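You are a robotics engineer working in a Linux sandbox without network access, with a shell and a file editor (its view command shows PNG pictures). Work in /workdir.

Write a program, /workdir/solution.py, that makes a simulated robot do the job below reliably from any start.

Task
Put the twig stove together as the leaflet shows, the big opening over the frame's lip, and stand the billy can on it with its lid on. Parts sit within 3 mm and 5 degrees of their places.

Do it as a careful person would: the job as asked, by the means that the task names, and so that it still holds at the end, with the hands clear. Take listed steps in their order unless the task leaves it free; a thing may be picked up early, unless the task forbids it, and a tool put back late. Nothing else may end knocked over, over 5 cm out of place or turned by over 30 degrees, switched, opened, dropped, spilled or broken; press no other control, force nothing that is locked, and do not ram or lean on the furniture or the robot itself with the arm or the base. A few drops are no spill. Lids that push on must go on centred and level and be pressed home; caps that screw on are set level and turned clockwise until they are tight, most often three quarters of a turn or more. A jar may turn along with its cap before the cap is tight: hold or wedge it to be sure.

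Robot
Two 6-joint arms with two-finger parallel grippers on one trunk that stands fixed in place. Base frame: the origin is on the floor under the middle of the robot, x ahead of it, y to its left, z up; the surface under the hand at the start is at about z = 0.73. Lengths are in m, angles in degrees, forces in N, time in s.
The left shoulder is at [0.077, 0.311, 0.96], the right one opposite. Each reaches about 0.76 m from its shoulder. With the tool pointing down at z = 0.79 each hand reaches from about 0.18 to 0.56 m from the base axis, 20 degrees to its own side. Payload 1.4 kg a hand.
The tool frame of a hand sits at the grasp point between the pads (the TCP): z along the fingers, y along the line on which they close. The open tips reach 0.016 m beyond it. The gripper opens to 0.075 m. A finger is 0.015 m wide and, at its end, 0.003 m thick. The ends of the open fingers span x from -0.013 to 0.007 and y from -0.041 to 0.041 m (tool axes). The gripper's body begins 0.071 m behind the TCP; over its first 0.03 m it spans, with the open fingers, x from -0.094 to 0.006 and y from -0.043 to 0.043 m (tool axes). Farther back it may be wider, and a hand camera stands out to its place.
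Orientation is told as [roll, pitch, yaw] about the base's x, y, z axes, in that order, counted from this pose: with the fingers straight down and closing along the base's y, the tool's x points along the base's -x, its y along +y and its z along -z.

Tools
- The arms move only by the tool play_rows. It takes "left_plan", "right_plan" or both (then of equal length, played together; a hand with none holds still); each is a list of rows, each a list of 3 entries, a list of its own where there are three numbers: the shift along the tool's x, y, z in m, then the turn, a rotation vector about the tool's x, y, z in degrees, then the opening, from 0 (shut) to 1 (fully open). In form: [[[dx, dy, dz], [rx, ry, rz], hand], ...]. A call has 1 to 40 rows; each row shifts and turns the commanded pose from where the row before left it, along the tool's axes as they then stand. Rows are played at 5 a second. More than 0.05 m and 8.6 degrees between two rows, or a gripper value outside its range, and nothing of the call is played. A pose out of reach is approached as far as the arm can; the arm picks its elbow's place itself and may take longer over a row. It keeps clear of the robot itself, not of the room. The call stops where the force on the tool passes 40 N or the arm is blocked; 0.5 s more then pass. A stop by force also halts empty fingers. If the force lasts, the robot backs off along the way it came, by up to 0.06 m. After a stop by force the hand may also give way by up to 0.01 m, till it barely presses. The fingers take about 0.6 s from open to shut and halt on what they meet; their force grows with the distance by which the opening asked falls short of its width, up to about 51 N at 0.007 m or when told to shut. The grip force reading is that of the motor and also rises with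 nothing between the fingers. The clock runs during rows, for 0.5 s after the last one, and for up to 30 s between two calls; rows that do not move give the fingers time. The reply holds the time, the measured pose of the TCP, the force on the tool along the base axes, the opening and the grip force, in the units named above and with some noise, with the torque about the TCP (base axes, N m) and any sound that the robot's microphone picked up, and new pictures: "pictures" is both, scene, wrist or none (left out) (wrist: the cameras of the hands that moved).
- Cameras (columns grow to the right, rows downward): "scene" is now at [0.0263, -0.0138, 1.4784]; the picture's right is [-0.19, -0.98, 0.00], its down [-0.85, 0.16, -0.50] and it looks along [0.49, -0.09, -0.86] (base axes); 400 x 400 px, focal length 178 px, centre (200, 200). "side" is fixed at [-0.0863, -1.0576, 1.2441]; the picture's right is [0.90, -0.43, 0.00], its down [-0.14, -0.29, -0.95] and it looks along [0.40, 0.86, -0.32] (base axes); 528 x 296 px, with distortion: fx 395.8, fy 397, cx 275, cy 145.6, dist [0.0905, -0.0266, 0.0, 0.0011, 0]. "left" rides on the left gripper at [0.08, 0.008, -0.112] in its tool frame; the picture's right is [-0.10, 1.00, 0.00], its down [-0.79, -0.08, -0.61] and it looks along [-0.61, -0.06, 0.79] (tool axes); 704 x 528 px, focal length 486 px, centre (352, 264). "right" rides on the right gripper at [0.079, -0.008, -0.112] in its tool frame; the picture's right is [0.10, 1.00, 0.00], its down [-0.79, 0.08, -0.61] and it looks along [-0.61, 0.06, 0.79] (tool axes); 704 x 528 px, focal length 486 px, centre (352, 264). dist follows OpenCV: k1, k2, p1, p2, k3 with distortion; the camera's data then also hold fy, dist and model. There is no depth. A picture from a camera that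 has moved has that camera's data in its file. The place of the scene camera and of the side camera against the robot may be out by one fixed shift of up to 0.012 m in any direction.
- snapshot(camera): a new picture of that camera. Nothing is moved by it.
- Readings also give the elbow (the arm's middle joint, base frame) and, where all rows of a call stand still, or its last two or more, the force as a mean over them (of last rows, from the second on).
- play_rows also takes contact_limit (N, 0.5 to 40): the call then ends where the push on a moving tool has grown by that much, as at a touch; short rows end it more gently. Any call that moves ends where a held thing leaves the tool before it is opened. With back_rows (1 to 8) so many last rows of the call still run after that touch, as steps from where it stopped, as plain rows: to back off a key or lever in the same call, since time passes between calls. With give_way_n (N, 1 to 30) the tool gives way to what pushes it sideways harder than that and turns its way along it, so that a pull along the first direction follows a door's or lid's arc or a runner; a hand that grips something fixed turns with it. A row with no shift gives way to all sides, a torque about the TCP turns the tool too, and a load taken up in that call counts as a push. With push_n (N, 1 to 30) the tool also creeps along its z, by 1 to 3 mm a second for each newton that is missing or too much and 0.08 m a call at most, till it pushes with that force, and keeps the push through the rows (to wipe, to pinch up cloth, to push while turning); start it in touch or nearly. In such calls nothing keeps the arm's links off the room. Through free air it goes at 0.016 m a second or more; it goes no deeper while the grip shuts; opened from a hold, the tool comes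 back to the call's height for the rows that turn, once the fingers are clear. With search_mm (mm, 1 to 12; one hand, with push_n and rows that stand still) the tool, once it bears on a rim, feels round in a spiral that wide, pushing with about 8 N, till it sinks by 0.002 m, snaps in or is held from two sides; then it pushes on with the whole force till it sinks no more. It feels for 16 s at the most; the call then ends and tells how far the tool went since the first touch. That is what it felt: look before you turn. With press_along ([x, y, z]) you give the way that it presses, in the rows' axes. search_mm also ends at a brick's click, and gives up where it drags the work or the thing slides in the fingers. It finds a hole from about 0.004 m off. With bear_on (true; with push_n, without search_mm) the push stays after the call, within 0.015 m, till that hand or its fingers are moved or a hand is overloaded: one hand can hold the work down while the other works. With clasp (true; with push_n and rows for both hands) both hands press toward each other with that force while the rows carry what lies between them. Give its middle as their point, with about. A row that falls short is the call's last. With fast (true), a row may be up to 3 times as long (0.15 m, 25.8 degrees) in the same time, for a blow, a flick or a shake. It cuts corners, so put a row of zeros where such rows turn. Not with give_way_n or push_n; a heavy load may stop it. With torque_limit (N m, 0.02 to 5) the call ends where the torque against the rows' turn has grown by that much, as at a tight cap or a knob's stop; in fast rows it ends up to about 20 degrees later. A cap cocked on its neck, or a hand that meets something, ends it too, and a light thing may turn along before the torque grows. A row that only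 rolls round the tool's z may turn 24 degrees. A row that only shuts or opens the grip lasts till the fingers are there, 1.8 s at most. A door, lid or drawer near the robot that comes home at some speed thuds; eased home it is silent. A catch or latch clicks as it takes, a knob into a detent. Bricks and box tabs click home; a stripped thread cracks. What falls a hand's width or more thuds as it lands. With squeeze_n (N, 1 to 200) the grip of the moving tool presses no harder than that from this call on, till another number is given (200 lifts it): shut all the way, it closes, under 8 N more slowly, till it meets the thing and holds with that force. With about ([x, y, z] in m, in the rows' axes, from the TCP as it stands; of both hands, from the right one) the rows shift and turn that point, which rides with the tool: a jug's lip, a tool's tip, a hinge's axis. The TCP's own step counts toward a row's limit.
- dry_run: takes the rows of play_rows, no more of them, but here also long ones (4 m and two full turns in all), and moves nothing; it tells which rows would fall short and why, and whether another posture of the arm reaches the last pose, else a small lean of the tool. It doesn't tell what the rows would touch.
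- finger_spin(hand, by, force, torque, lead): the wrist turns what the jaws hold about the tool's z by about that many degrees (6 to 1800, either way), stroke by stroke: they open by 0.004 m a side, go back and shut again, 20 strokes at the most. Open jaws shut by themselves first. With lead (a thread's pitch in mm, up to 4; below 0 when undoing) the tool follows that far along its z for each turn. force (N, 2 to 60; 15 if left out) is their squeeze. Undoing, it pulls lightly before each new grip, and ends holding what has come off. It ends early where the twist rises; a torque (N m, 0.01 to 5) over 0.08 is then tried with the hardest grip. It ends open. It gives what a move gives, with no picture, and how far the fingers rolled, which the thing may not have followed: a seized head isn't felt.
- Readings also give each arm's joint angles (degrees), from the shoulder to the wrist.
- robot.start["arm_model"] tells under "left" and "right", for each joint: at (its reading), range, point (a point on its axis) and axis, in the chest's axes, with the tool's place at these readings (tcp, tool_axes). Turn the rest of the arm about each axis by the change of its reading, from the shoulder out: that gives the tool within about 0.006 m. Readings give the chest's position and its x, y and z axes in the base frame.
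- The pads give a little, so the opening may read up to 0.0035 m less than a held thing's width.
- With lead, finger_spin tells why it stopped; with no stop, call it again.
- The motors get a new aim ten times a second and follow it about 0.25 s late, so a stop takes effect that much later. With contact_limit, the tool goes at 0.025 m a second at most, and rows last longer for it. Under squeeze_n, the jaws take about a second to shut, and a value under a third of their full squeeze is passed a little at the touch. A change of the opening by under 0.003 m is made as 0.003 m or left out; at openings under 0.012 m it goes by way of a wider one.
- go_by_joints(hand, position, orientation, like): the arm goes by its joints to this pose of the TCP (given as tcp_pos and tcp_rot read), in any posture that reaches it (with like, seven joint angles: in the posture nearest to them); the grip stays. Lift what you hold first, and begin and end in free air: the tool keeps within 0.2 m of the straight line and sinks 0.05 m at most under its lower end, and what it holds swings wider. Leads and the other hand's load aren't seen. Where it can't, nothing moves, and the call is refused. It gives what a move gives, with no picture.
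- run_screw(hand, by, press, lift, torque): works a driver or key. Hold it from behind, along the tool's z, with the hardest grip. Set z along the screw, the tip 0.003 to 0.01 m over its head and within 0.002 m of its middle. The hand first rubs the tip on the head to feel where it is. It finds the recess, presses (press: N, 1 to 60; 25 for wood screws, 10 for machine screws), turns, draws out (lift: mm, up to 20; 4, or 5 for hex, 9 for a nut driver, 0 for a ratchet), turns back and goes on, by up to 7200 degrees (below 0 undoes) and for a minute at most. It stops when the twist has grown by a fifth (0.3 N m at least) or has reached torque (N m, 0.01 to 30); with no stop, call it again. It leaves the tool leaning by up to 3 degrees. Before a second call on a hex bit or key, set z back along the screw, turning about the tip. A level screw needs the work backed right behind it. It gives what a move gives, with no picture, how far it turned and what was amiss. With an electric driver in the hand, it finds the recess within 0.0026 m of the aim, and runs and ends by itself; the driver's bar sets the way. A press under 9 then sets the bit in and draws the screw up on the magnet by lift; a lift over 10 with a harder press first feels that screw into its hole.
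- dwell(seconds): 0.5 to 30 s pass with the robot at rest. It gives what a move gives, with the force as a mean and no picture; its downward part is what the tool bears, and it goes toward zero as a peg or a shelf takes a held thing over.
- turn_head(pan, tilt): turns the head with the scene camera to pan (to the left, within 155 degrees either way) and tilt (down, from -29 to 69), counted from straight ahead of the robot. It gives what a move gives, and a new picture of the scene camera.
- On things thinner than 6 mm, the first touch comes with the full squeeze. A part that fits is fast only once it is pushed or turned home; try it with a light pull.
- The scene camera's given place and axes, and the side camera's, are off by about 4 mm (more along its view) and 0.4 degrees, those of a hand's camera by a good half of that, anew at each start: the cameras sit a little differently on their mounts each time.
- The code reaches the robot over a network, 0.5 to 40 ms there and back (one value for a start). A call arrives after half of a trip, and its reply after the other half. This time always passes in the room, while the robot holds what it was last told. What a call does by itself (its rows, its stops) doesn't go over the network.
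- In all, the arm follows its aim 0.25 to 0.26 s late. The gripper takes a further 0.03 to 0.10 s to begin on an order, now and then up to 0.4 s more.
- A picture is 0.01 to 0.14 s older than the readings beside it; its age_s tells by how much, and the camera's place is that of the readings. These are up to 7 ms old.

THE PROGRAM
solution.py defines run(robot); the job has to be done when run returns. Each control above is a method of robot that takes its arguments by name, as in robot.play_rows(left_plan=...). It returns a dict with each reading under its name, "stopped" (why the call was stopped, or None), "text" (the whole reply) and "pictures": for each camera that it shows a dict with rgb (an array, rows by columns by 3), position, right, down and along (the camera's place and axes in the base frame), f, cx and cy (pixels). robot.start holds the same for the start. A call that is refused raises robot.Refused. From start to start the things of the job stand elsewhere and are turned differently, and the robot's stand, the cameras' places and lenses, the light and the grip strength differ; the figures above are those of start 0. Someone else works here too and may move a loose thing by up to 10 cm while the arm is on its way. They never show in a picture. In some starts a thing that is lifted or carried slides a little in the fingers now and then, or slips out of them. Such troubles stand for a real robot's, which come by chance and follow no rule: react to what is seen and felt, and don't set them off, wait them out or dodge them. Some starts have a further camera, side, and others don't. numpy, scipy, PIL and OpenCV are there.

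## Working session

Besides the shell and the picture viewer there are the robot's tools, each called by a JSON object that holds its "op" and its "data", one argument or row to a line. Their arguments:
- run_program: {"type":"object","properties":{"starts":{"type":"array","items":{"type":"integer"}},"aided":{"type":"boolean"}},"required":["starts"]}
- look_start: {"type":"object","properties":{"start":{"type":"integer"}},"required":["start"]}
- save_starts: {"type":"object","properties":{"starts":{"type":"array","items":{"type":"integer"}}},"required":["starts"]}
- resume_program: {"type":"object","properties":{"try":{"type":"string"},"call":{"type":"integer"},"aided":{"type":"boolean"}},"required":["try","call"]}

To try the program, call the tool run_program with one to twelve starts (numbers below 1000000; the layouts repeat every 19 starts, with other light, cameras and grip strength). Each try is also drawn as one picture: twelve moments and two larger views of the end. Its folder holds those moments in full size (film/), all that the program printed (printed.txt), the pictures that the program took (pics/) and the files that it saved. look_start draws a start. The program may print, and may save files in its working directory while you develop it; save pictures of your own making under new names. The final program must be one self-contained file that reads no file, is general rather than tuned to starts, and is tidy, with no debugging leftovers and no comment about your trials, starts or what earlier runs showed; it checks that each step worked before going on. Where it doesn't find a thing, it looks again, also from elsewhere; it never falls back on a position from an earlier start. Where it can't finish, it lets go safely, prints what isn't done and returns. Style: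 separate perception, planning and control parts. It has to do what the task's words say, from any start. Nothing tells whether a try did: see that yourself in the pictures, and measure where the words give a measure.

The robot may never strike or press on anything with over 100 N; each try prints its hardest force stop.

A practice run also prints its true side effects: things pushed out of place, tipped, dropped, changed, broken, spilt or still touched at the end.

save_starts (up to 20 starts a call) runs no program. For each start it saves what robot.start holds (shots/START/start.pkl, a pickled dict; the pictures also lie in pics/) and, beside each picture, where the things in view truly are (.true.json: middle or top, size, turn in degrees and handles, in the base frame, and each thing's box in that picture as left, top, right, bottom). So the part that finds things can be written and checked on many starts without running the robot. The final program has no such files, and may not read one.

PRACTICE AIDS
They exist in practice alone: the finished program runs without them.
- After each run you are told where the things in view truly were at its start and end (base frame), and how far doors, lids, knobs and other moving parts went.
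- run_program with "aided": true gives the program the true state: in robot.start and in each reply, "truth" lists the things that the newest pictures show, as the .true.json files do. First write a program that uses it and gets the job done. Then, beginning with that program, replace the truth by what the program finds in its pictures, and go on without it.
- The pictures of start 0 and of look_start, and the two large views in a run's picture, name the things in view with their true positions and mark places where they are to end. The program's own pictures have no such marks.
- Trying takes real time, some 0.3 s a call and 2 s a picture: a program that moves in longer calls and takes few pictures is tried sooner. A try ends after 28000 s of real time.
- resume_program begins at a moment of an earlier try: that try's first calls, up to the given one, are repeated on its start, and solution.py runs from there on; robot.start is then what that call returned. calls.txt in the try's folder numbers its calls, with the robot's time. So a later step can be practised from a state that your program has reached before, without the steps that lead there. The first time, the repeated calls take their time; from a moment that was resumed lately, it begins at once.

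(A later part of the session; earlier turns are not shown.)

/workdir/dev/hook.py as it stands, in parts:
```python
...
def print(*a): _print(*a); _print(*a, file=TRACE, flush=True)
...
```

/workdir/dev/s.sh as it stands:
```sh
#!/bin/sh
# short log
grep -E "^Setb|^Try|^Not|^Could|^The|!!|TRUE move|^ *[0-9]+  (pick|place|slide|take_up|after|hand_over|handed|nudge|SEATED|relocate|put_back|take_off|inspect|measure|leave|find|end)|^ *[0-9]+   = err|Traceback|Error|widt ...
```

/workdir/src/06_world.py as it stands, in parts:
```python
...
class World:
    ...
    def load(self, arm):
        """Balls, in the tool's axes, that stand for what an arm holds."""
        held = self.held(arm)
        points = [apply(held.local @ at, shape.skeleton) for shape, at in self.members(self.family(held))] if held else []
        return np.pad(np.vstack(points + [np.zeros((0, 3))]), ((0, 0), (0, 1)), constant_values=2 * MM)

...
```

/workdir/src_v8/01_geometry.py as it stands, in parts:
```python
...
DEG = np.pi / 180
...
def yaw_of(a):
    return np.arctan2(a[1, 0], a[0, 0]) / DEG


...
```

```bash
cd /workdir/dev; grep -n -B14 -A12 "TEXT" ../runs/039_start147/trace.txt | cut -c1-260; echo ======; ./s.sh 039_start149 170 | sed -n '/Setback/,$p' | head -70
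```

```text
349-1229   = err [-0.2 -0.3  0.3] [0.1 0.1 0. ] TRUE [ 0.  -0.1  0. ] yaw 0 tilt 0 
350-1229   = err [-0. -0. -0.] [-0.1 -0.1 -0.1] TRUE [-0.4 -1.1  0. ] yaw 0 tilt 0 
351-1229   = err [ 0.1 -0.2 -0. ] [-0.2 -0.  -0.3] TRUE [-0.   0.1  0. ] yaw 0 tilt 0 
352-1229   = err [ 0.3 -0.2 -0. ] [-0.1  0.1 -0.4] TRUE [-0.2  0.   0. ] yaw 0 tilt 0 
353-1229   = err [ 0.3 -0.1 -0. ] [0.8 0.1 0.1] TRUE [-0.8  0.4  0. ] yaw 0 tilt 0 
354-1229   = err [ 0.3 -0.4  0.2] [-1.6  0.1  0.1] TRUE [-0.2  0.9  0. ] yaw 0 tilt 1 
355-1229   = err [-0.5  0.4  0.3] [ 0.2 -0.1 -0.2] TRUE [-0.6  0.1  0. ] yaw -1 tilt 0 [0, 1]
356-1229  pick right lid tilt36
357-1229   grasp right lid tilt36
358-1229    hover right tilt36 30.0 586.7
359-1234    #125 r lid:0.85n106 d2.1,0.2
360-1236    settle 2 moves -> 0.4
361-1237    #126 r lid:0.80n135 d1.6,0.3
362-1238    arrive True [-0.7  0.2  0.4]
363:1238    TEXT t: 701.9 / left_tcp_pos: [0.5303, 0.0652, 0.923] / left_tcp_rot: [21.9, -19.6, -129.3] / left_contact_force: [0.0, -0.1, -0.1] / left_mean force: [-1.13, 0.33, 0.23] / left_moment: [-0.04, 0.01, 0.02] / left_grip_width: 0.075 / left_grip_force
364-1238    !! stopped in row 1 (right hand): the force on the tool passed its limit at 40 N (the readings are from after the stop); the commanded pose is now the measured one []
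365-Setback: the right arm was stopped (stopped in row 1 (right hand): the force on the tool passed its limit at 40 N (the readings are from after the stop); the commanded pose is now the measured one).
366-1240  pick right lid tilt36
367-1240   grasp right lid tilt36
368-1240    hover right tilt36 30.0 586.7
369-1245    #127 r lid:0.87n105 d4.7,0.3
370-1247    settle 2 moves -> 0.8
371-1248    #128 r lid:0.76n134 d0.2,0.1
372-1250    settle 3 moves -> 1.1
373-1251    arrive True [ 0.4 -1.   0.1]
374-1253    width 18.6
375-1256   #129 r lid:0.70n147 d0.6,0.2
======
Setback: the left arm was stopped (stopped in row 7 (left hand): the held thing left the tool; the commanded pose is now the measured one).
 822  relocate vent plate 
 856  slide plate holder by left/feed plate m13 d[ -0.4 -17.7] r0
 871    width 2.0
 873   TRUE move of plate holder [-2. -7.  0.] -74.0
 876   TRUE move of plate holder [  0. -11.   0.] -75.0
 880  relocate plate holder 
 886  pick left vent plate tilt50
 907    !! rebase [-0.1  0.7 -3.9 -0.1  1.8  0.2]
 908    !! rebase [ 0.   1.2 -5.6  2.4  0.9 -0.1]
 909    TEXT t: 563.9 / left_tcp_pos: [0.6018, 0.2176, 0.8428] / left_tcp_rot: [-11.6, -53.6, -67.4] / left_contact_force: [3.0, 0.6, 0.0] / left_moment: [-0.01, -0.01, 0
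 909    !! stopped in row 3 (left hand): the arm was blocked (hand on something outside); the commanded pose is now the measured one []
Setback: the left arm was stopped (stopped in row 3 (left hand): the arm was blocked (hand on something outside); the commanded pose is now the measured one).
 909  pick left vent plate tilt56
Setback: the left arm does not reach that far.
 919  slide plate holder by left/feed plate m13 d[-17.3  34.8] r7
Setback: the feed plate is not where it was.
 932  relocate feed plate 
 943  pick left vent plate tilt56
 961    !! rebase [ 0.   0.4 -3.2  2.8  0.  -0.3]
 962    !! rebase [ 0.1  2.  -5.6  4.  -0.  -0.1]
 962    TEXT t: 610.3 / left_tcp_pos: [0.6057, 0.2579, 0.8221] / left_tcp_rot: [-5.2, -57.1, -73.7] / left_contact_force: [2.2, -0.6, -0.2] / left_moment: [0.04, -0.05, 0
 962    !! stopped in row 3 (left hand): the arm was blocked; the commanded pose is now the measured one []
Setback: the left arm was stopped (stopped in row 3 (left hand): the arm was blocked; the commanded pose is now the measured one).
 989  pick left vent plate tilt56
1002    !! rebase [-0.1 -0.4 -8.4  5.5  0.   0.1]
1003    TEXT t: 624.3 / left_tcp_pos: [0.5991, 0.2566, 0.8025] / left_tcp_rot: [-10.3, -57.2, -69.2] / left_contact_force: [3.5, 0.6, 2.3] / left_moment: [0.1, 0.08, -0.0
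1003    !! stopped in row 4 (left hand): the arm was blocked; the commanded pose is now the measured one []
Setback: the left arm was stopped (stopped in row 4 (left hand): the arm was blocked; the commanded pose is now the measured one).
1023  pick left vent plate tilt56
1036     !! rebase [ 0.   1.9 -1.7  5.3 -0.  -0.4]
1042    !! rebase [-0.1 -0.9 -7.   5.2  0.   0.4]
1043    TEXT t: 642.4 / left_tcp_pos: [0.5955, 0.2562, 0.8041] / left_tcp_rot: [-12.6, -57.9, -67.3] / left_contact_force: [-1.7, -1.4, 1.9] / left_moment: [0.07, 0.0, -0
1043    !! stopped in row 2 (left hand): the arm was blocked (hand on something outside); the commanded pose is now the measured one []
Setback: the left arm was stopped (stopped in row 2 (left hand): the arm was blocked (hand on something outside); the commanded pose is now the measured one).
1043  relocate frame 
1055  relocate billy can 
1070  pick left vent plate tilt56
1089    width 2.3
1098  place left vent plate  at[ 0. 52. 12.]
1178   = err [-0.1 -0.   0.1] [ 0.2  0.1 -0.1] TRUE [0.3 0.3 0. ] yaw 0 tilt 0 
1179  pick left feed plate tilt43
1192    width 1.7
1196  place left feed plate  at[  0. -52.  12.]
1262   = err [0.2 0.1 0.1] [-0.   0.1 -0. ] TRUE [0.8 0.2 0. ] yaw 0 tilt 0 
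1263  pick left pot bar tilt36
1276    width 1.4
1283  place left pot bar  at[  0. -24. 104.]
1364   = err [-1.1  0.1  0.1] [ 0.2 -0.4  0.3] TRUE [-1.8  0.2  0. ] yaw 0 tilt 0 
1364  pick left pot bar tilt28
1373    width 1.7
1377  place left pot bar  at[  0.  24. 104.]
1427   = err [-1.4  0.4 -0.1] [-0.2 -0.3 -0.2] TRUE [-2.1  0.7  0. ] yaw -1 tilt 0 
1430  slide billy can by right/billy can m10 d[-40. -40.] r-30
1445    width 6.1
1452  relocate billy can 
1461  measure pot bar frame at[  0. -24. 104.] 
1469   = err [-1.1  0.1 -0. ] [0.1 0.1 0.1] TRUE [-1.8  0.2  0. ] yaw 0 tilt 0 
1469  measure pot bar frame at[  0.  24. 104.] 
1481   = err [-1.3  0.5 -0.3] [ 0.1 -0.2 -0.3] TRUE [-2.1  0.7  0. ] yaw -1 tilt 0 
1481  pick right billy can tilt56
1496    width 5.2
1500  place right billy can  at[  0.   0. 128.]
1567   = err [-0.8 -0.9  0.5] [ 0.1  0.2 -0.6] TRUE [-0. -2.  0.] yaw 1 tilt 0 [0, 2]
1567  inspect
1573   !! rebase [-0.5  0.5  0.7 -4.2  0.   3.9]
1621   = err [ 0.3 -1.7  0.3] [-0.1  0.1  0.9] TRUE [-0. -2.  0.] yaw 1 tilt 0 [0, 2]
1622  pick right lid tilt36
1633    width 18.6
1636  place right lid  at[ 0.  0. 61.]
```

```bash
cd /workdir/dev; awk '$1>=880 && $1<=1092' ../runs/039_start149/trace.txt | cut -c1-420; grep TEXT ../runs/039_start147/trace.txt; cat show.py
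```

```text
 880  relocate plate holder 
 886   #67 r holder*:0.72n637 d8.9,0.8 | holder:0.75n246 d2.2,1.0 | frame*:0.73n137 d2.0,0.2 | rest*:0.97n171 d0.6,0.0
 886  pick left vent plate tilt50
 886   grasp left vent plate tilt50
 886    hover left tilt50 30.0 320.0
 893    #68 l holder*:0.61/0.62n113 d14.2,1.8 | plate:0.71n115 d0.0,0.0 | frame*:0.89n956 d5.1,0.8 | can:0.89n209 d2.5,0.5 | rest*:0.95n119 d0.6,0.1
 895    settle 1 moves -> 1.2
 896    #69 l holder*:0.56/0.56n192 d23.2,1.0 | plate:0.73n131 d0.0,0.0 | frame*:0.89n941 d1.0,0.1 | can:0.92n161 d1.8,0.6 | rest*:0.92n113 d0.6,0.1
 900    settle 5 moves -> 0.7
 904    #70 l holder*:0.55/0.47n146 d8.0,0.9 | plate:0.61n129 d0.0,0.0 | frame*:0.91n950 d3.7,0.4 | can:0.90n194 d3.0,2.4 | rest*:0.96n68 d0.6,0.0
 907    !! rebase [-0.1  0.7 -3.9 -0.1  1.8  0.2]
 908    !! rebase [ 0.   1.2 -5.6  2.4  0.9 -0.1]
 909    TEXT t: 563.9 / left_tcp_pos: [0.6018, 0.2176, 0.8428] / left_tcp_rot: [-11.6, -53.6, -67.4] / left_contact_force: [3.0, 0.6, 0.0] / left_moment: [-0.01, -0.01, 0.01] / left_grip_width: 0.0238 / left_grip_force: 0.0 / left_joint angles: [-2.9, 72.0, 0.0, 30.2, 70.3, 35.9, -72.4] / left_elbow: [0.3312, 0.3138, 1.042] / right_tcp_pos: [0.501, 0.0566, 0.8848] / right_tcp_rot: [-41.5, -7.8, 133.6] / right_contact
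 909    !! stopped in row 3 (left hand): the arm was blocked (hand on something outside); the commanded pose is now the measured one []
 909  pick left vent plate tilt56
 909   grasp left vent plate tilt56
 909    hover left tilt56 30.0 320.0
 914    #71 l holder*:0.80n105 d3.5,5.2 | plate:0.64n102 d0.0,0.0 | frame*:0.90n913 d3.8,0.7 | can:0.82n279 d4.0,2.1
 919  slide plate holder by left/feed plate m13 d[-17.3  34.8] r7
 924   grasp left feed plate tilt0
 924    hover left tilt2 30.0 320.0
 931    #72 l holder*:0.31/0.40n293 (-91.3) | holder:0.86n77 d36.8,6.9 | plate:0.39n152 (-25.0) | frame*:0.91n82 d7.3,0.7 | rest*:0.94n168 d1.4,0.1
 932  relocate feed plate 
 939   #73 l holder*:0.46/0.77n413 d14.5,0.5 | plate:0.90n206 d1.4,2.3 | rest*:0.86n64 d0.4,0.1
 943   #74 l holder*:0.67n478 d3.4,0.4 | plate:0.91n214 d2.6,0.2 | frame*:0.87n209 d0.4,0.1 | can:0.70n74 d2.0,0.2 | rest*:0.91n394 d0.1,0.0
 943  pick left vent plate tilt56
 943   grasp left vent plate tilt56
 943    hover left tilt56 30.0 320.0
 949    #75 l holder*:0.69n84 d1.2,0.4 | plate:0.69n88 d0.0,0.0 | frame*:0.92n942 d1.3,0.1 | can:0.88n293 d0.9,0.3 | rest*:0.98n43 d0.0,0.0
 950    settle 1 moves -> 1.1
 953    #76 l holder*:0.65n92 d5.1,3.0 | plate:0.63n98 d0.0,0.0 | frame*:0.90n922 d5.9,0.8 | can:0.81n282 d1.9,0.3 | rest*:0.92n83 d0.2,0.0
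 956    settle 4 moves -> 1.4
 959    #77 l holder*:0.69n95 d6.0,1.2 | frame*:0.89n926 d1.0,0.1 | can:0.86n282 d2.8,0.5 | rest*:0.93n117 d0.4,0.0
 961    !! rebase [ 0.   0.4 -3.2  2.8  0.  -0.3]
 962    !! rebase [ 0.1  2.  -5.6  4.  -0.  -0.1]
 962    TEXT t: 610.3 / left_tcp_pos: [0.6057, 0.2579, 0.8221] / left_tcp_rot: [-5.2, -57.1, -73.7] / left_contact_force: [2.2, -0.6, -0.2] / left_moment: [0.04, -0.05, 0.01] / left_grip_width: 0.0235 / left_grip_force: 0.1 / left_joint angles: [-7.8, 76.0, 0.0, 28.0, 72.5, 32.9, -82.5] / left_elbow: [0.334, 0.337, 1.0241] / right_tcp_pos: [0.2463, -0.4246, 1.0089] / right_tcp_rot: [-0.5, 4.0, -0.8] / right_contact_f
 962    !! stopped in row 3 (left hand): the arm was blocked; the commanded pose is now the measured one []
 989  pick left vent plate tilt56
 989   grasp left vent plate tilt56
 989    hover left tilt56 30.0 320.0
1000    #78 l holder*:0.34/0.31n94 (-26.9) | frame*:0.71n955 d5.2,0.7 | can:0.84n261 d3.6,1.2 | rest*:0.88n104 d3.0,0.2
1002    !! rebase [-0.1 -0.4 -8.4  5.5  0.   0.1]
1003    TEXT t: 624.3 / left_tcp_pos: [0.5991, 0.2566, 0.8025] / left_tcp_rot: [-10.3, -57.2, -69.2] / left_contact_force: [3.5, 0.6, 2.3] / left_moment: [0.1, 0.08, -0.05] / left_grip_width: 0.0235 / left_grip_force: 0.3 / left_joint angles: [-7.9, 78.2, 0.0, 28.2, 72.5, 32.2, -82.2] / left_elbow: [0.336, 0.3381, 1.014] / right_tcp_pos: [0.2463, -0.4246, 1.0089] / right_tcp_rot: [-0.5, 4.0, -0.8] / right_contact_for
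1003    !! stopped in row 4 (left hand): the arm was blocked; the commanded pose is now the measured one []
1023  pick left vent plate tilt56
1023   grasp left vent plate tilt56
1023    hover left tilt56 30.0 320.0
1036     !! rebase [ 0.   1.9 -1.7  5.3 -0.  -0.4]
1040    #79 l holder*:0.17/0.29n104 (-48.9) | frame*:0.22/0.28n861 (-353.5) | frame:0.30/0.39n513 (-165.4) | can:0.17/0.16n290 (-131.0)
1042    !! rebase [-0.1 -0.9 -7.   5.2  0.   0.4]
1043    TEXT t: 642.4 / left_tcp_pos: [0.5955, 0.2562, 0.8041] / left_tcp_rot: [-12.6, -57.9, -67.3] / left_contact_force: [-1.7, -1.4, 1.9] / left_moment: [0.07, 0.0, -0.01] / left_grip_width: 0.0235 / left_grip_force: 0.1 / left_joint angles: [-8.2, 78.6, 0.0, 27.6, 74.2, 31.2, -82.7] / left_elbow: [0.3361, 0.34, 1.012] / right_tcp_pos: [0.2463, -0.4246, 1.009] / right_tcp_rot: [-0.6, 4.0, -0.8] / right_contact_for
1043    !! stopped in row 2 (left hand): the arm was blocked (hand on something outside); the commanded pose is now the measured one []
1043  relocate frame 
1055   #80 r frame*:0.85n1858 d1.4,0.3 | frame:0.81n691 d0.4,0.1 | lid:0.71n51 d1.6,0.1 | holder*:0.42/0.49n134 (-28.0) | holder:0.83n78 d7.9,3.7 | rest*:0.91n327 d1.3,0.1
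1055  relocate billy can 
1063   #81 r can:0.90n359 d6.3,1.9 | frame*:0.89n240 d0.8,0.1 | lid:0.85n39 d0.6,0.0
1069   #82 r mark_turn can:0.93n61 (-0.3)
1070  pick left vent plate tilt56
1070   grasp left vent plate tilt56
1070    hover left tilt56 30.0 320.0
1076    #83 l holder*:0.31/0.37n83 (-22.7) | frame*:0.90n944 d2.1,0.3 | can:0.74n291 d2.4,0.2 | rest*:0.93n64 d0.1,0.0
1080    settle 4 moves -> 1.3
1084    #84 l holder*:0.32/0.38n105 (-28.1) | frame*:0.81n905 d0.6,0.0 | can:0.68n267 d0.7,0.1 | rest*:0.95n98 d0.1,0.0
1085    settle 1 moves -> 1.2
1086    arrive True [-2.5  0.  -2.1]
1089    width 2.3
1238    TEXT t: 701.9 / left_tcp_pos: [0.5303, 0.0652, 0.923] / left_tcp_rot: [21.9, -19.6, -129.3] / left_contact_force: [0.0, -0.1, -0.1] / left_mean force: [-1.13, 0.33, 0.23] / left_moment: [-0.04, 0.01, 0.02] / left_grip_width: 0.075 / left_grip_force: 0.1 / left_joint angles: [23.6, 41.2, 0.0, 63.8, 57.7, 66.4, -98.2] / left_elbow: [0.2379, 0.2222, 1.159] / right_tcp_pos: [0.3382, -0.2994, 0.7575] / right_tcp_rot: [0.5, -35.8, -78.5] / right_contact_force: [0.4, 0.1, 0.4] / right_mean force: [-0.03, 0.49, 4.27] / right_moment: [-0.02, 0.0, -0.04] / right_grip_width: 0.0286 / right_grip_force: 2.0 / right_joint angles: [13.0, 24.5, 0.
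"""usage: show.py RUN n1 n2 ... : overlays of the estimated poses on the logged pictures"""
from lib import *
import os
L,M=mont.load(sys.argv[1]);R={r['n']:r for r in L if 'n' in r}
SH={'frame':FRAME,'lid':LID,'billy can':CAN,'plate holder':RACK,'bar rest':REST,'grate':GRATE,'feed plate':FEED_PLATE,'vent plate':VENT_PLATE,'pot bar':BAR}
ims=[];S=float(os.environ.get('S',1));raw=os.environ.get('RAW')
for n in map(int,sys.argv[2:]):
    r=R[n];pic={**r['pic'],'rgb':cv2.imdecode(r['pic']['rgb'],1)};free=free_view(pic,r['mount'],r['opening'])
    mem=[(SH[nm],inverse(r['cam'])@p) for nm,p,lost in r['poses'] if not lost]
    im=overlay(pic,free,[(np.eye(4),mem)] if mem and not raw else [],S)
    cv2.putText(im,'#%d %s'%(n,r['side']),(5,18),0,.6,(255,255,0),2);ims.append(im);print(n,r['side'],r['fits'])
mont.save(mont.grid(ims,int(os.environ.get('N',min(len(ims),2 if len(ims)<5 else 3)))))
```

```bash
cd /workdir/dev; S=0.8 python3 show.py 039_start149 67 68 69 70 71 74 75 77 78 >/dev/null; grep -E "TRUE move" ../runs/039_start149/trace.txt; cat > t16.py <<'E'
from st import *
L,M=mont.load(sys.argv[1]);R={r['n']:r for r in L if 'n' in r}
for n in range(int(sys.argv[2]),int(sys.argv[3])+1):
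    r=R[n];est={nm:p for nm,p,_ in r['poses']};p=est['plate holder']
    print(n,'est',(p[:3,3]*1000).round(),round(yaw_of(p)),'true',[(x['name'][:6],x['centre'],x['yaw'],x['tilt']) for x in r['truth'] if 'plate' in x['name'] and x['centre'][1]>.15],'err',(r['errors'][0][:6]/DEG).round(1))
E
python3 t16.py 039_start149 62 86
```

```text
 163   TRUE move of plate holder [-1. -6.  0.] -78.0
 166   TRUE move of plate holder [ 1. -3.  0.] -76.0
 226   TRUE move of stove frame [-72.   8.   0.] -155.0
 291   TRUE move of stove frame [ -8. -34.   1.] 149.0
 294   TRUE move of stove frame [-14.  -2.  -1.] 146.0
 297   TRUE move of stove frame [-5. -1.  0.] 145.0
 487   TRUE move of stove frame [-31. -84.   0.] 100.0
 491   TRUE move of stove frame [-5. -4.  0.] 98.0
 873   TRUE move of plate holder [-2. -7.  0.] -74.0
 876   TRUE move of plate holder [  0. -11.   0.] -75.0
62 est [508. 293. 730.] -73 true [('feed p', [0.451, 0.253, 0.786], -76.0, 2), ('vent p', [0.591, 0.288, 0.786], -76.0, 5), ('plate ', [0.522, 0.271, 0.741], -76.0, 0)] err [ 2.7  0.  -0.1  3.3  0.5 -0.1]
63 est [509. 294. 730.] -73 true [('feed p', [0.451, 0.253, 0.786], -76.0, 2), ('vent p', [0.598, 0.289, 0.786], -76.0, 5), ('plate ', [0.522, 0.271, 0.741], -76.0, 0)] err [ 2.7  0.  -0.1  3.3  0.5 -0.1]
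64 est [509. 293. 730.] -73 true [('feed p', [0.451, 0.253, 0.786], -76.0, 2), ('vent p', [0.598, 0.289, 0.786], -76.0, 5), ('plate ', [0.522, 0.271, 0.741], -76.0, 0)] err [ 2.7  0.  -0.1  3.3  0.5 -0.1]
65 est [509. 293. 730.] -73 true [('feed p', [0.451, 0.253, 0.786], -76.0, 2), ('vent p', [0.598, 0.289, 0.786], -76.0, 5), ('plate ', [0.522, 0.271, 0.741], -76.0, 0)] err [ 2.7  0.  -0.1  3.3  0.5 -0.1]
66 est [509. 293. 730.] -73 true [('feed p', [0.451, 0.253, 0.786], -76.0, 2), ('vent p', [0.598, 0.289, 0.786], -76.0, 5), ('plate ', [0.522, 0.271, 0.741], -76.0, 0)] err [ 2.7  0.  -0.1  3.3  0.5 -0.1]
67 est [508. 270. 731.] -72 true [('feed p', [0.445, 0.232, 0.786], -75.0, 5), ('vent p', [0.596, 0.273, 0.786], -75.0, 5), ('plate ', [0.52, 0.253, 0.741], -75.0, 0)] err [ 2.7  0.  -0.1  3.3  0.5 -0.1]
68 est [516. 273. 731.] -72 true [('feed p', [0.445, 0.232, 0.786], -75.0, 5), ('vent p', [0.596, 0.273, 0.786], -75.0, 5), ('plate ', [0.52, 0.253, 0.741], -75.0, 0)] err [ 2.7  0.  -0.1  3.3  0.5 -0.1]
69 est [523. 250. 731.] -73 true [('feed p', [0.445, 0.232, 0.786], -75.0, 5), ('vent p', [0.596, 0.273, 0.786], -75.0, 5), ('plate ', [0.52, 0.253, 0.741], -75.0, 0)] err [ 2.7  0.  -0.1  3.3  0.5 -0.1]
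70 est [525. 243. 731.] -74 true [('feed p', [0.445, 0.232, 0.786], -75.0, 5), ('vent p', [0.596, 0.273, 0.786], -75.0, 5), ('plate ', [0.52, 0.253, 0.741], -75.0, 0)] err [ 2.7  0.1 -0.2  3.3  0.5 -0.1]
71 est [526. 241. 731.] -80 true [('feed p', [0.445, 0.232, 0.786], -75.0, 5), ('vent p', [0.594, 0.272, 0.786], -75.0, 2), ('plate ', [0.52, 0.253, 0.741], -75.0, 0)] err [ 2.7  0.1 -0.2  3.4  0.5 -0.1]
72 est [523. 279. 731.] -72 true [('feed p', [0.445, 0.232, 0.786], -75.0, 5), ('vent p', [0.594, 0.272, 0.786], -75.0, 2), ('plate ', [0.52, 0.253, 0.741], -75.0, 0)] err [ 2.7  0.1 -0.2  3.4  0.5 -0.1]
73 est [509. 275. 731.] -72 true [('feed p', [0.445, 0.232, 0.786], -75.0, 5), ('vent p', [0.594, 0.272, 0.786], -75.0, 2), ('plate ', [0.52, 0.253, 0.741], -75.0, 0)] err [ 2.7  0.1 -0.3  3.4  0.5 -0.2]
74 est [509. 276. 731.] -72 true [('feed p', [0.445, 0.232, 0.786], -75.0, 5), ('vent p', [0.594, 0.272, 0.786], -75.0, 2), ('plate ', [0.52, 0.253, 0.741], -75.0, 0)] err [ 2.7 -0.1 -0.1  3.3  0.5 -0.1]
75 est [508. 276. 731.] -73 true [('feed p', [0.445, 0.232, 0.786], -75.0, 5), ('vent p', [0.594, 0.272, 0.786], -75.0, 2), ('plate ', [0.52, 0.253, 0.741], -75.0, 0)] err [ 2.7 -0.1 -0.1  3.3  0.5 -0.1]
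76 est [512. 277. 731.] -75 true [('feed p', [0.445, 0.232, 0.786], -75.0, 5), ('vent p', [0.594, 0.272, 0.786], -75.0, 2), ('plate ', [0.52, 0.253, 0.741], -75.0, 0)] err [ 2.7 -0.1 -0.1  3.3  0.5 -0.1]
77 est [514. 276. 731.] -76 true [('feed p', [0.445, 0.232, 0.786], -75.0, 5), ('vent p', [0.594, 0.272, 0.786], -75.0, 2), ('plate ', [0.52, 0.253, 0.741], -75.0, 0)] err [ 2.7 -0.1 -0.2  3.4  0.5 -0.1]
78 est [515. 276. 731.] -76 true [('feed p', [0.445, 0.232, 0.786], -75.0, 5), ('vent p', [0.589, 0.271, 0.786], -75.0, 5), ('plate ', [0.52, 0.253, 0.741], -75.0, 0)] err [ 2.7  0.  -0.3  3.5  0.5 -0.2]
79 est [515. 276. 731.] -76 true [('feed p', [0.444, 0.232, 0.786], -75.0, 5), ('vent p', [0.589, 0.271, 0.786], -75.0, 5), ('plate ', [0.519, 0.253, 0.741], -75.0, 0)] err [ 2.7  0.  -0.3  3.5  0.5 -0.2]
80 est [508. 273. 731.] -72 true [('feed p', [0.444, 0.232, 0.786], -75.0, 5), ('vent p', [0.589, 0.271, 0.786], -75.0, 5), ('plate ', [0.519, 0.253, 0.741], -75.0, 0)] err [ 2.7 -0.  -0.3  3.5  0.5 -0.2]
81 est [508. 274. 731.] -72 true [('feed p', [0.444, 0.232, 0.786], -75.0, 5), ('vent p', [0.589, 0.271, 0.786], -75.0, 5), ('plate ', [0.519, 0.253, 0.741], -75.0, 0)] err [ 2.7 -0.  -0.3  3.5  0.5 -0.2]
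82 est [508. 274. 731.] -72 true [('feed p', [0.444, 0.232, 0.786], -75.0, 5), ('vent p', [0.589, 0.271, 0.786], -75.0, 5), ('plate ', [0.519, 0.253, 0.741], -75.0, 0)] err [ 2.7 -0.  -0.3  3.5  0.5 -0.2]
83 est [508. 274. 731.] -72 true [('feed p', [0.444, 0.232, 0.786], -75.0, 5), ('vent p', [0.589, 0.271, 0.786], -75.0, 5), ('plate ', [0.519, 0.253, 0.741], -75.0, 0)] err [ 2.7 -0.  -0.3  3.5  0.5 -0.2]
84 est [508. 274. 731.] -72 true [('feed p', [0.444, 0.232, 0.786], -75.0, 5), ('vent p', [0.589, 0.271, 0.786], -75.0, 5), ('plate ', [0.519, 0.253, 0.741], -75.0, 0)] err [ 2.7 -0.  -0.3  3.5  0.5 -0.2]
85 est [508. 274. 731.] -72 true [('feed p', [0.443, 0.232, 0.786], -75.0, 5), ('vent p', [0.591, 0.273, 0.81], -75.0, 5), ('plate ', [0.519, 0.253, 0.741], -75.0, 0)] err [ 2.7 -0.  -0.3  3.5  0.5 -0.2]
86 est [507. 273. 731.] -72 true [('feed p', [0.443, 0.232, 0.786], -75.0, 5), ('plate ', [0.519, 0.253, 0.741], -75.0, 0)] err [ 2.7 -0.1 -0.2  3.5  0.5 -0.2]
```

View /workdir/v/a.png

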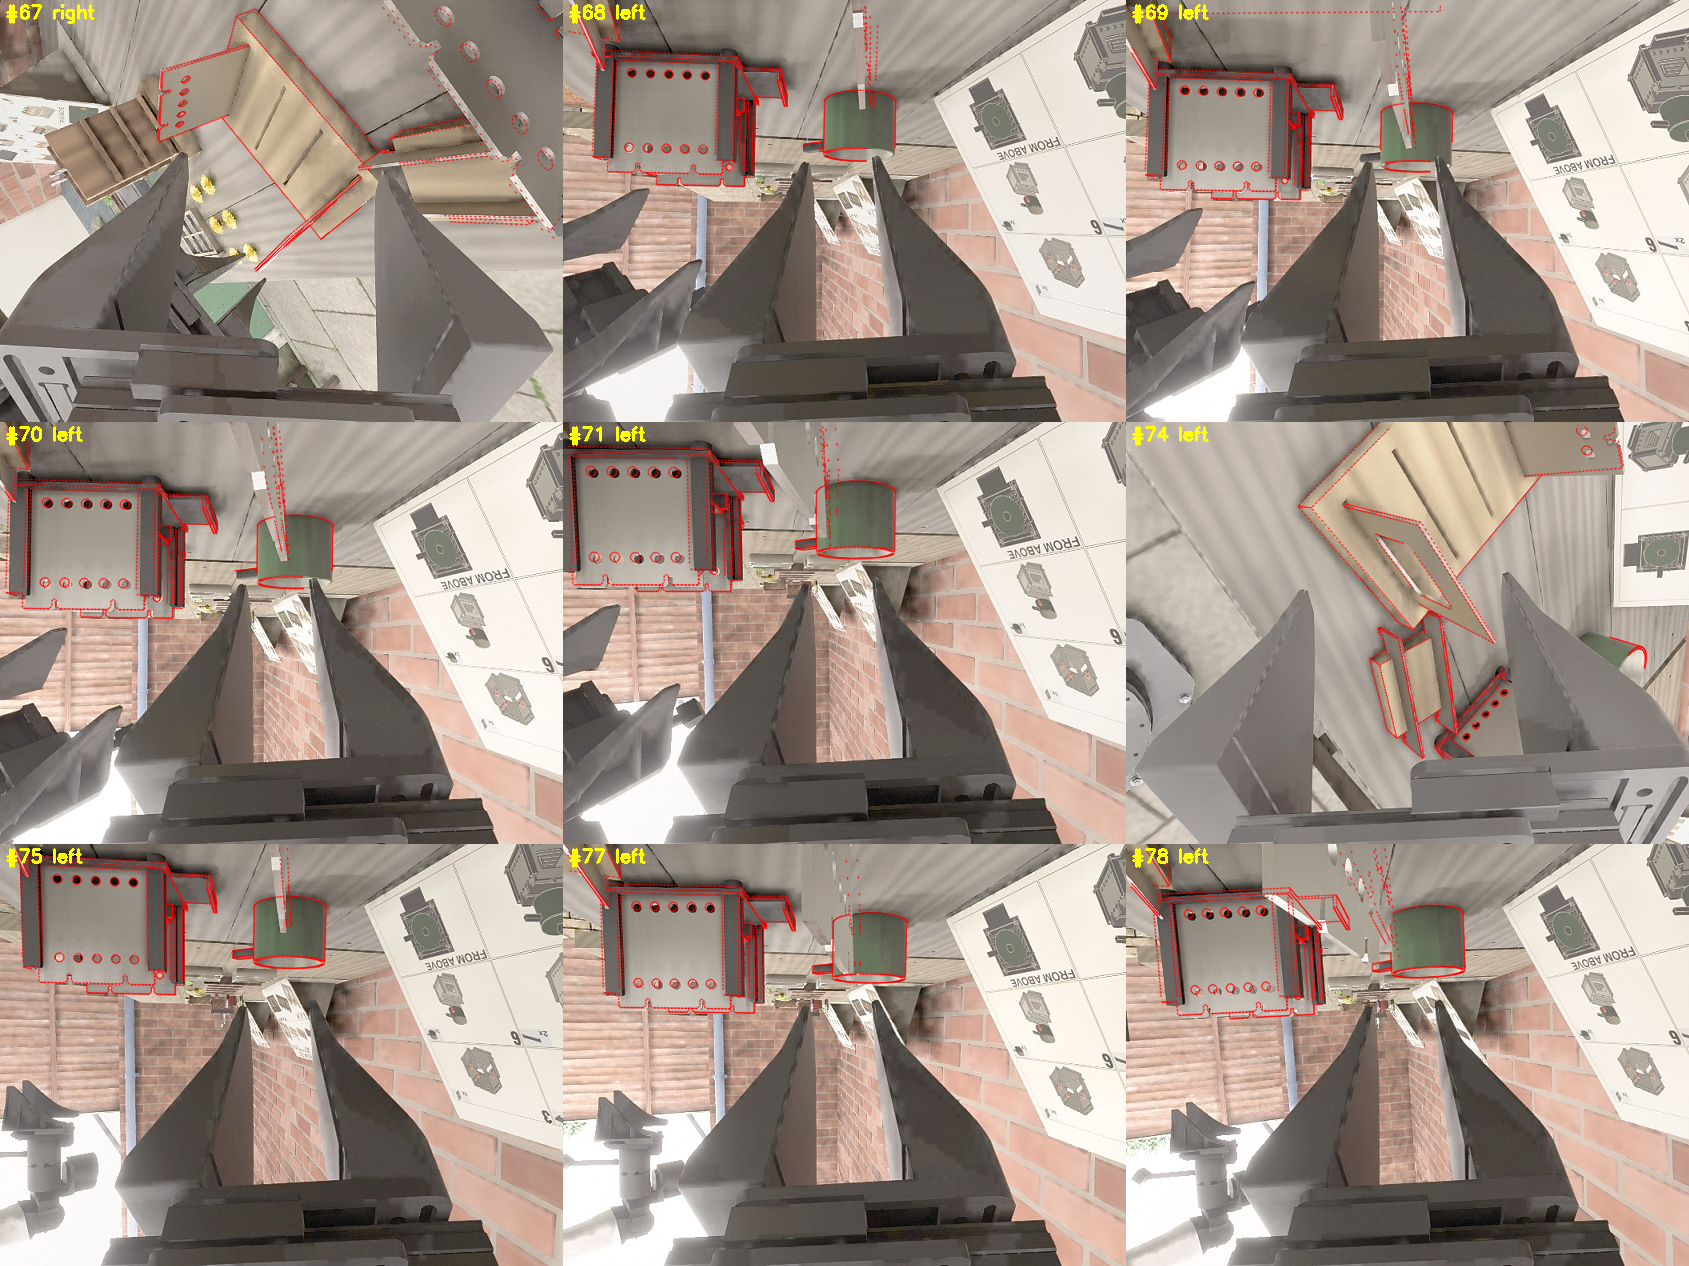

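```bash
cd /workdir/dev; cat > t17.py <<'E'
from st import *
L,M=mont.load(sys.argv[1]);a,b=int(sys.argv[2]),int(sys.argv[3])
np.set_printoptions(precision=1,suppress=True,linewidth=220)
for m in M:
    if a<=m['pic']<=b and m['side']==sys.argv[4]:
        print(m['pic'],'n',m['n'],'T' if m['touching'] else ' ','aim',m['aim']/DEG,'got-aim',(m['q1']-m['aim'])/DEG,'cmd',m['c1']/DEG,'bias',m['lag']/DEG,'F',m['reply'][m['side']+'_contact_force'],'tcp',np.array(m['reply'][m['side']+'_tcp_pos'])*1000)
E
python3 t17.py 039_start149 67 85 left; grep -n "play_rows" ../runs/039_start149/calls.txt | awk '$0 ~ /5[5-6][0-9]\.|6[0-4][0-9]\./' | head -5; head -3 ../runs/039_start149/calls.txt
```

```text
67 n 15   aim [  6.1  63.1  37.5  69.5 -50.9 -75.1] got-aim [-0.1 -0.3  0.6 -0.7  0.5  0.1] cmd [  6.2  63.7  36.8  69.1 -51.  -75.2] bias [-0.1 -0.1 -0.2  0.   0.1 -0. ] F [-1.9, -0.8, 0.2] tcp [601.5 255.7 881.7]
68 n 3   aim [  6.4  67.7  32.6  69.4 -50.9 -75.5] got-aim [-0.1 -0.3  0.6 -0.2  0.   0.3] cmd [  6.5  68.5  31.7  70.1 -51.4 -75.7] bias [-0.   0.1 -0.4  0.4 -0.3 -0.1] F [-1.9, -0.2, 0.2] tcp [610.2 257.8 864.9]
69 n 4   aim [  3.8  70.   28.9  68.9 -51.3 -72.9] got-aim [ 0.1 -0.2 -0.  -0.3 -0.  -0.4] cmd [  3.8  71.1  27.8  69.2 -51.8 -73.1] bias [ 0.1  0.4 -0.7  0.4 -0.3 -0.3] F [-2.6, 0.5, -0.9] tcp [618.8 234.7 864.6]
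69 n 1   aim [  3.8  70.   28.9  69.  -51.3 -72.9] got-aim [ 0.   0.4 -0.2  0.7  0.1  0.2] cmd [  3.7  71.   28.4  70.  -51.5 -72.8] bias [-0.   0.5 -0.7  0.6 -0.3 -0. ] F [-0.2, 0.6, -0.5] tcp [614.3 233.6 860.1]
69 n 1   aim [  3.8  70.   28.9  69.  -51.2 -72.9] got-aim [-0.   1.1 -0.6 -0.  -0.2 -0.1] cmd [  3.7  69.5  28.8  68.9 -51.6 -73.2] bias [-0.   0.2 -0.6  0.3 -0.3 -0.2] F [4.2, 0.7, 0.2] tcp [616.9 233.1 855.9]
69 n 2   aim [  3.8  70.   28.9  69.  -51.2 -72.9] got-aim [-0.  -0.7  0.9 -0.1 -0.2 -0. ] cmd [  3.8  68.6  29.   69.5 -51.3 -72.8] bias [-0.  -0.7 -0.3  0.3 -0.2 -0.1] F [1.9, 0.4, -0.7] tcp [615.5 232.9 866.1]
69 n 1   aim [  3.8  69.9  28.9  69.  -51.2 -72.9] got-aim [ 0.1 -0.4  0.5 -0.3 -0.2 -0.1] cmd [  3.8  70.5  27.7  69.7 -51.1 -72.9] bias [-0.  -0.1 -0.7  0.4 -0.1 -0. ] F [1.1, 0.3, 0.2] tcp [616.9 233.6 865. ]
70 n 2   aim [  2.9  72.3  24.   70.9 -51.2 -72.3] got-aim [-0.1 -1.7  1.7 -1.5  0.1  0.1] cmd [  2.7  73.2  22.7  71.8 -50.9 -72.2] bias [-0.1  0.2 -0.9  0.5  0.1  0. ] F [-1.8, 0.1, 1.1] tcp [622.3 224.3 871.8]
70 n 2   aim [  2.9  72.3  24.1  70.9 -51.2 -72.3] got-aim [ 0.1 -0.7  3.9  0.2 -1.8 -0.2] cmd [  3.   72.4  26.7  71.4 -52.9 -72.5] bias [-0.   1.5 -1.8  1.2  0.  -0. ] F [-11.8, -0.9, 1.9] tcp [607.7 220.9 855.1]
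70 n 3   aim [  2.9  72.3  24.1  70.9 -51.2 -72.3] got-aim [-0.  -1.2  5.6 -2.3 -0.9  0.1] cmd [  2.8  72.   28.4  69.1 -51.7 -72.1] bias [0. 0. 0. 0. 0. 0.] F [-15.9, -2.7, 2.6] tcp [611.6 221.9 851. ]
70 n 3   aim [  2.9  73.8  22.1  76.7 -54.1 -72.4] got-aim [-0.  -3.2  4.6 -2.9  0.7 -0.1] cmd [  2.9  74.5  21.7  77.1 -54.1 -72.4] bias [0. 0. 0. 0. 0. 0.] F [-5.0, -0.6, -0.7] tcp [603.4 219.2 869.6]
70 n 3   aim [  4.4  68.1  32.7  65.7 -57.1 -72.5] got-aim [-0.1  3.  -5.2  2.7  1.  -0.3] cmd [  4.5  70.3  29.4  67.4 -57.8 -72.5] bias [ 0.   2.9 -3.8  2.1 -0.6  0. ] F [1.5, 0.4, 0.0] tcp [620.5 227.5 868.5]
71 n 15   aim [-16.3  30.5  88.   55.8  -0.2 -65. ] got-aim [-0.3 -0.1  0.7  0.2  0.3  0.9] cmd [-16.4  30.   89.   55.7  -1.4 -64.9] bias [ 0.1  0.2  0.5  0.4 -1.3  0.3] F [1.4, -0.3, 0.4] tcp [453.  223.8 880.2]
72 n 11   aim [ -48.7   25.9  126.1   23.4   58.1 -102.9] got-aim [ 0.2  0.6  0.6 -0.6 -0.3 -0.8] cmd [ -48.7   26.7  126.8   23.4   57.  -103.4] bias [ 0.1  0.1  0.2  0.4 -1.3 -0.5] F [-0.3, -0.2, 0.8] tcp [395.  168.  879.1]
73 n 9   aim [-20.2 -11.1 153.9  -2.8  13.4 -85.5] got-aim [-0.7 -1.   0.3 -0.1  0.7 -1. ] cmd [-20.2 -12.2 154.3  -2.6  12.2 -85.4] bias [-0.1 -0.4 -0.1  0.6 -1.1  0. ] F [0.9, -0.9, 0.2] tcp [376.6 268.1 889.9]
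74 n 20   aim [  8.5  62.7  41.1  66.8 -56.9 -76.7] got-aim [ 0.3 -0.9  0.2  0.8  0.   0.4] cmd [  9.1  63.6  40.4  67.8 -58.8 -75.9] bias [ 0.5  0.3 -0.2  0.6 -1.7  0.8] F [-1.7, -0.7, -0.9] tcp [599.  266.  888.7]
75 n 4   aim [  8.4  62.9  44.5  63.1 -57.  -77.3] got-aim [ 0.1 -0.5  0.5 -0.5 -0.1  0.5] cmd [  8.4  64.6  44.6  63.  -59.  -77. ] bias [ 0.2  0.9 -0.3  0.3 -1.8  0.4] F [0.2, -0.2, 0.6] tcp [601.7 262.7 866.8]
76 n 1   aim [  7.9  69.3  32.1  72.4 -57.2 -81.4] got-aim [ 0.1 -0.7 -0.4  0.  -0.2  0.1] cmd [  7.8  71.3  31.1  73.3 -59.  -81.5] bias [ 0.1  1.3 -0.5  0.5 -1.7  0. ] F [-3.0, 0.2, 0.9] tcp [607.2 258.7 871.5]
76 n 2   aim [  7.9  69.4  32.1  72.4 -57.2 -81.3] got-aim [-0.   1.1  0.1  0.5 -0.1  0.1] cmd [  7.8  71.9  32.1  72.9 -58.6 -81.4] bias [ 0.   1.9 -0.4  0.5 -1.5 -0. ] F [1.0, 0.5, -0.2] tcp [600.7 256.8 853. ]
76 n 2   aim [  7.9  69.4  32.1  72.4 -57.2 -81.3] got-aim [-0.  -0.4  0.1 -0.7 -0.1 -0.2] cmd [  7.9  69.7  31.3  72.3 -58.5 -81.6] bias [ 0.   1.  -0.4  0.3 -1.4 -0.1] F [1.3, 0.6, -1.0] tcp [607.7 257.8 866.4]
76 n 1   aim [  7.9  69.4  32.1  72.4 -57.2 -81.3] got-aim [ 0.1  0.  -0.6  0.8 -0.1  0. ] cmd [  7.9  71.3  31.3  73.4 -58.5 -81.2] bias [ 0.   1.3 -0.5  0.6 -1.3  0. ] F [-0.5, -0.6, 0.2] tcp [604.2 258.  866.2]
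77 n 1   aim [  7.8  73.9  22.9  77.5 -57.3 -82.5] got-aim [ 0.2  0.7 -1.9 -2.4 -0.  -0.6] cmd [  7.8  75.8  22.3  78.1 -58.6 -82.7] bias [-0.   1.3 -0.2  0.2 -1.3 -0. ] F [-3.1, -0.8, -0.4] tcp [622.3 261.  867.7]
77 n 3   aim [  7.8  73.9  22.9  77.5 -57.3 -82.5] got-aim [-0.1  0.2  2.2 -2.5  0.   0.5] cmd [  7.5  73.9  24.3  79.7 -58.6 -82. ] bias [-0.1  0.7  0.9  1.8 -1.3  0.4] F [0.9, -0.3, -0.8] tcp [610.3 256.7 852.7]
77 n 2   aim [  7.8  73.9  22.9  77.5 -57.3 -82.5] got-aim [-0.  -0.4  3.2 -2.8 -0.   0.3] cmd [  7.9  72.8  24.9  75.9 -57.3 -82.4] bias [-0.   0.6 -0.4  3.4 -1.3  0.1] F [-3.7, -0.3, -1.2] tcp [609.4 257.3 853.5]
77 n 2   aim [  7.8  73.9  22.9  77.5 -57.3 -82.5] got-aim [-0.1 -2.   5.6 -4.   0.   0.1] cmd [  7.8  72.9  27.3  74.7 -57.3 -82.6] bias [0. 0. 0. 0. 0. 0.] F [-11.2, -3.6, -2.1] tcp [608.9 257.  856.4]
77 n 3   aim [  7.8  74.   22.7  77.7 -57.3 -82.5] got-aim [ 0.  -2.2  2.1 -2.2  0.1 -0.4] cmd [  7.8  73.3  22.2  78.1 -57.5 -82.6] bias [0. 0. 0. 0. 0. 0.] F [-1.5, -0.6, -0.9] tcp [614.2 258.7 874.3]
78 n 2   aim [  7.9  74.9  20.8  78.5 -57.6 -82.1] got-aim [ 0.1  0.4  8.4 -5.4 -0.  -0.1] cmd [  8.1  76.   29.8  74.3 -57.8 -82.1] bias [-0.   1.9 -1.2  1.4 -0.1  0.3] F [-15.1, -4.4, -1.1] tcp [601.  257.5 823.2]
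78 n 8   aim [  8.4  65.9  42.4  71.4 -57.8 -83. ] got-aim [ 0.  -0.8  0.2  0.3  0.1 -0.8] cmd [  8.5  65.2  42.9  71.8 -57.7 -83.2] bias [0. 0. 0. 0. 0. 0.] F [2.3, -0.8, -0.3] tcp [580.  258.7 853.8]
78 n 6   aim [  7.9  74.9  20.8  78.6 -57.6 -82.2] got-aim [-0.  -1.9  1.7 -5.3  0.   0.3] cmd [  7.7  74.   22.   74.6 -57.5 -81.8] bias [-0.   0.7 -0.1 -0.1 -0.1  0.6] F [-2.9, -0.2, -0.5] tcp [625.3 259.6 875.6]
79 n 3   aim [  7.9  74.9  20.8  78.6 -57.6 -82.2] got-aim [ 0.1  0.9  7.  -5.1 -0.  -0.4] cmd [  8.   76.4  27.2  74.7 -57.6 -82.6] bias [0. 0. 0. 0. 0. 0.] F [-16.9, -5.4, -2.1] tcp [603.4 257.7 824.7]
82 n 8   aim [  8.7  65.4  41.8  73.  -58.6 -83.7] got-aim [-0.1 -0.4 -0.6  1.4  0.5 -0.1] cmd [  8.8  64.7  42.3  73.4 -58.5 -83.8] bias [0. 0. 0. 0. 0. 0.] F [1.3, 0.6, 0.0] tcp [576.6 258.4 862. ]
82 n 3   aim [  8.4  61.7  42.5  65.5 -57.3 -76.5] got-aim [-0.1 -0.7  1.1 -0.3  0.5 -0.4] cmd [  8.4  61.4  43.2  64.4 -57.5 -76.3] bias [ 0.1  0.3  0.3 -0.6 -0.4  0.1] F [-0.9, 0.3, 0.0] tcp [600.5 261.6 885.3]
83 n 4   aim [  8.2  62.1  46.4  61.6 -57.2 -76.7] got-aim [ 0.1 -0.8  1.1 -1.   0.4  0.4] cmd [  8.4  63.8  46.6  60.8 -58.1 -76.3] bias [ 0.2  0.9 -0.2 -0.4 -0.8  0.3] F [-0.9, -0.8, 0.6] tcp [600.9 261.7 865.2]
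83 n 1   aim [  8.2  62.1  46.4  61.6 -57.2 -76.7] got-aim [ 0.  -0.   0.5 -0.1  0.3  0.1] cmd [  8.3  64.4  45.2  62.1 -58.5 -76.8] bias [ 0.1  1.6 -0.7  0.1 -1.1 -0. ] F [-1.1, -0.3, -0.4] tcp [598.9 260.9 860.9]
83 n 1   aim [  8.2  62.1  46.4  61.6 -57.2 -76.7] got-aim [-0.   0.1 -1.   0.7  0.2 -0.2] cmd [  8.3  63.8  45.   62.  -58.7 -76.8] bias [ 0.1  1.6 -0.9  0.1 -1.4 -0.1] F [-1.3, -0.8, -0.3] tcp [601.6 260.4 866.8]
83 n 1   aim [  8.2  62.1  46.4  61.6 -57.2 -76.7] got-aim [ 0.1  0.6 -0.3  0.2 -0.3 -0.2] cmd [  8.3  63.2  46.3  61.  -58.9 -76.5] bias [ 0.1  1.5 -0.5 -0.2 -1.6  0.1] F [1.1, 0.2, 0.9] tcp [600.1 260.1 860.4]
84 n 1   aim [  8.2  62.1  46.4  61.7 -57.2 -76.8] got-aim [-0.   0.3 -0.3  0.5 -0.2 -0.2] cmd [  8.3  62.5  45.9  61.8 -58.3 -76.6] bias [ 0.1  1.  -0.3 -0.3 -1.3  0.2] F [1.5, 0.2, 0.3] tcp [599.4 259.5 862.8]
84 n 5 T aim [  8.2  63.9  50.7  55.6 -57.2 -76.8] got-aim [ 0.1 -0.3 -0.   0.2 -0.2 -0.1] cmd [  8.3  65.4  51.   54.6 -58.2 -76.3] bias [ 0.1  0.8 -0.2 -0.5 -1.2  0.4] F [-0.9, -0.4, 0.8] tcp [600.5 260.7 833.1]
84 n 5   aim [  8.2  61.8  47.1  60.7 -57.3 -76.8] got-aim [-0.1  1.1 -0.3  0.4  0.3 -0.1] cmd [  8.3  61.9  46.5  60.6 -58.5 -76.5] bias [ 0.1  0.8 -0.2 -0.5 -1.2  0.4] F [-0.6, 0.1, -2.4] tcp [599.2 260.  854.6]
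85 n 1   aim [  8.1  62.5  46.2  61.8 -56.9 -76.8] got-aim [ 0.  -0.2  0.5 -0.2  0.1  0.1] cmd [  8.3  61.7  45.7  61.6 -58.4 -76.3] bias [ 0.2 -0.1 -0.  -0.7 -1.4  0.5] F [-0.7, -0.1, -2.8] tcp [598.5 259.9 859.3]
85 n 30   aim [-34.   25.4  92.6  13.  -39.  -31.5] got-aim [-0.5  1.  -0.4  1.5  0.2 -0.6] cmd [-34.   24.7  92.8  12.  -40.4 -31. ] bias [ 0.1  0.  -0.3 -0.6 -1.5  0.4] F [1.1, 0.2, -1.1] tcp [435.7 -62.5 955.2]
260:260 551.1 s play_rows
262:262 553.8 s play_rows
263:263 554.7 s play_rows
264:264 555.8 s play_rows
265:265 557.0 s play_rows
1 2.1 s play_rows
2 3.4 s play_rows
3 4.4 s turn_head
```

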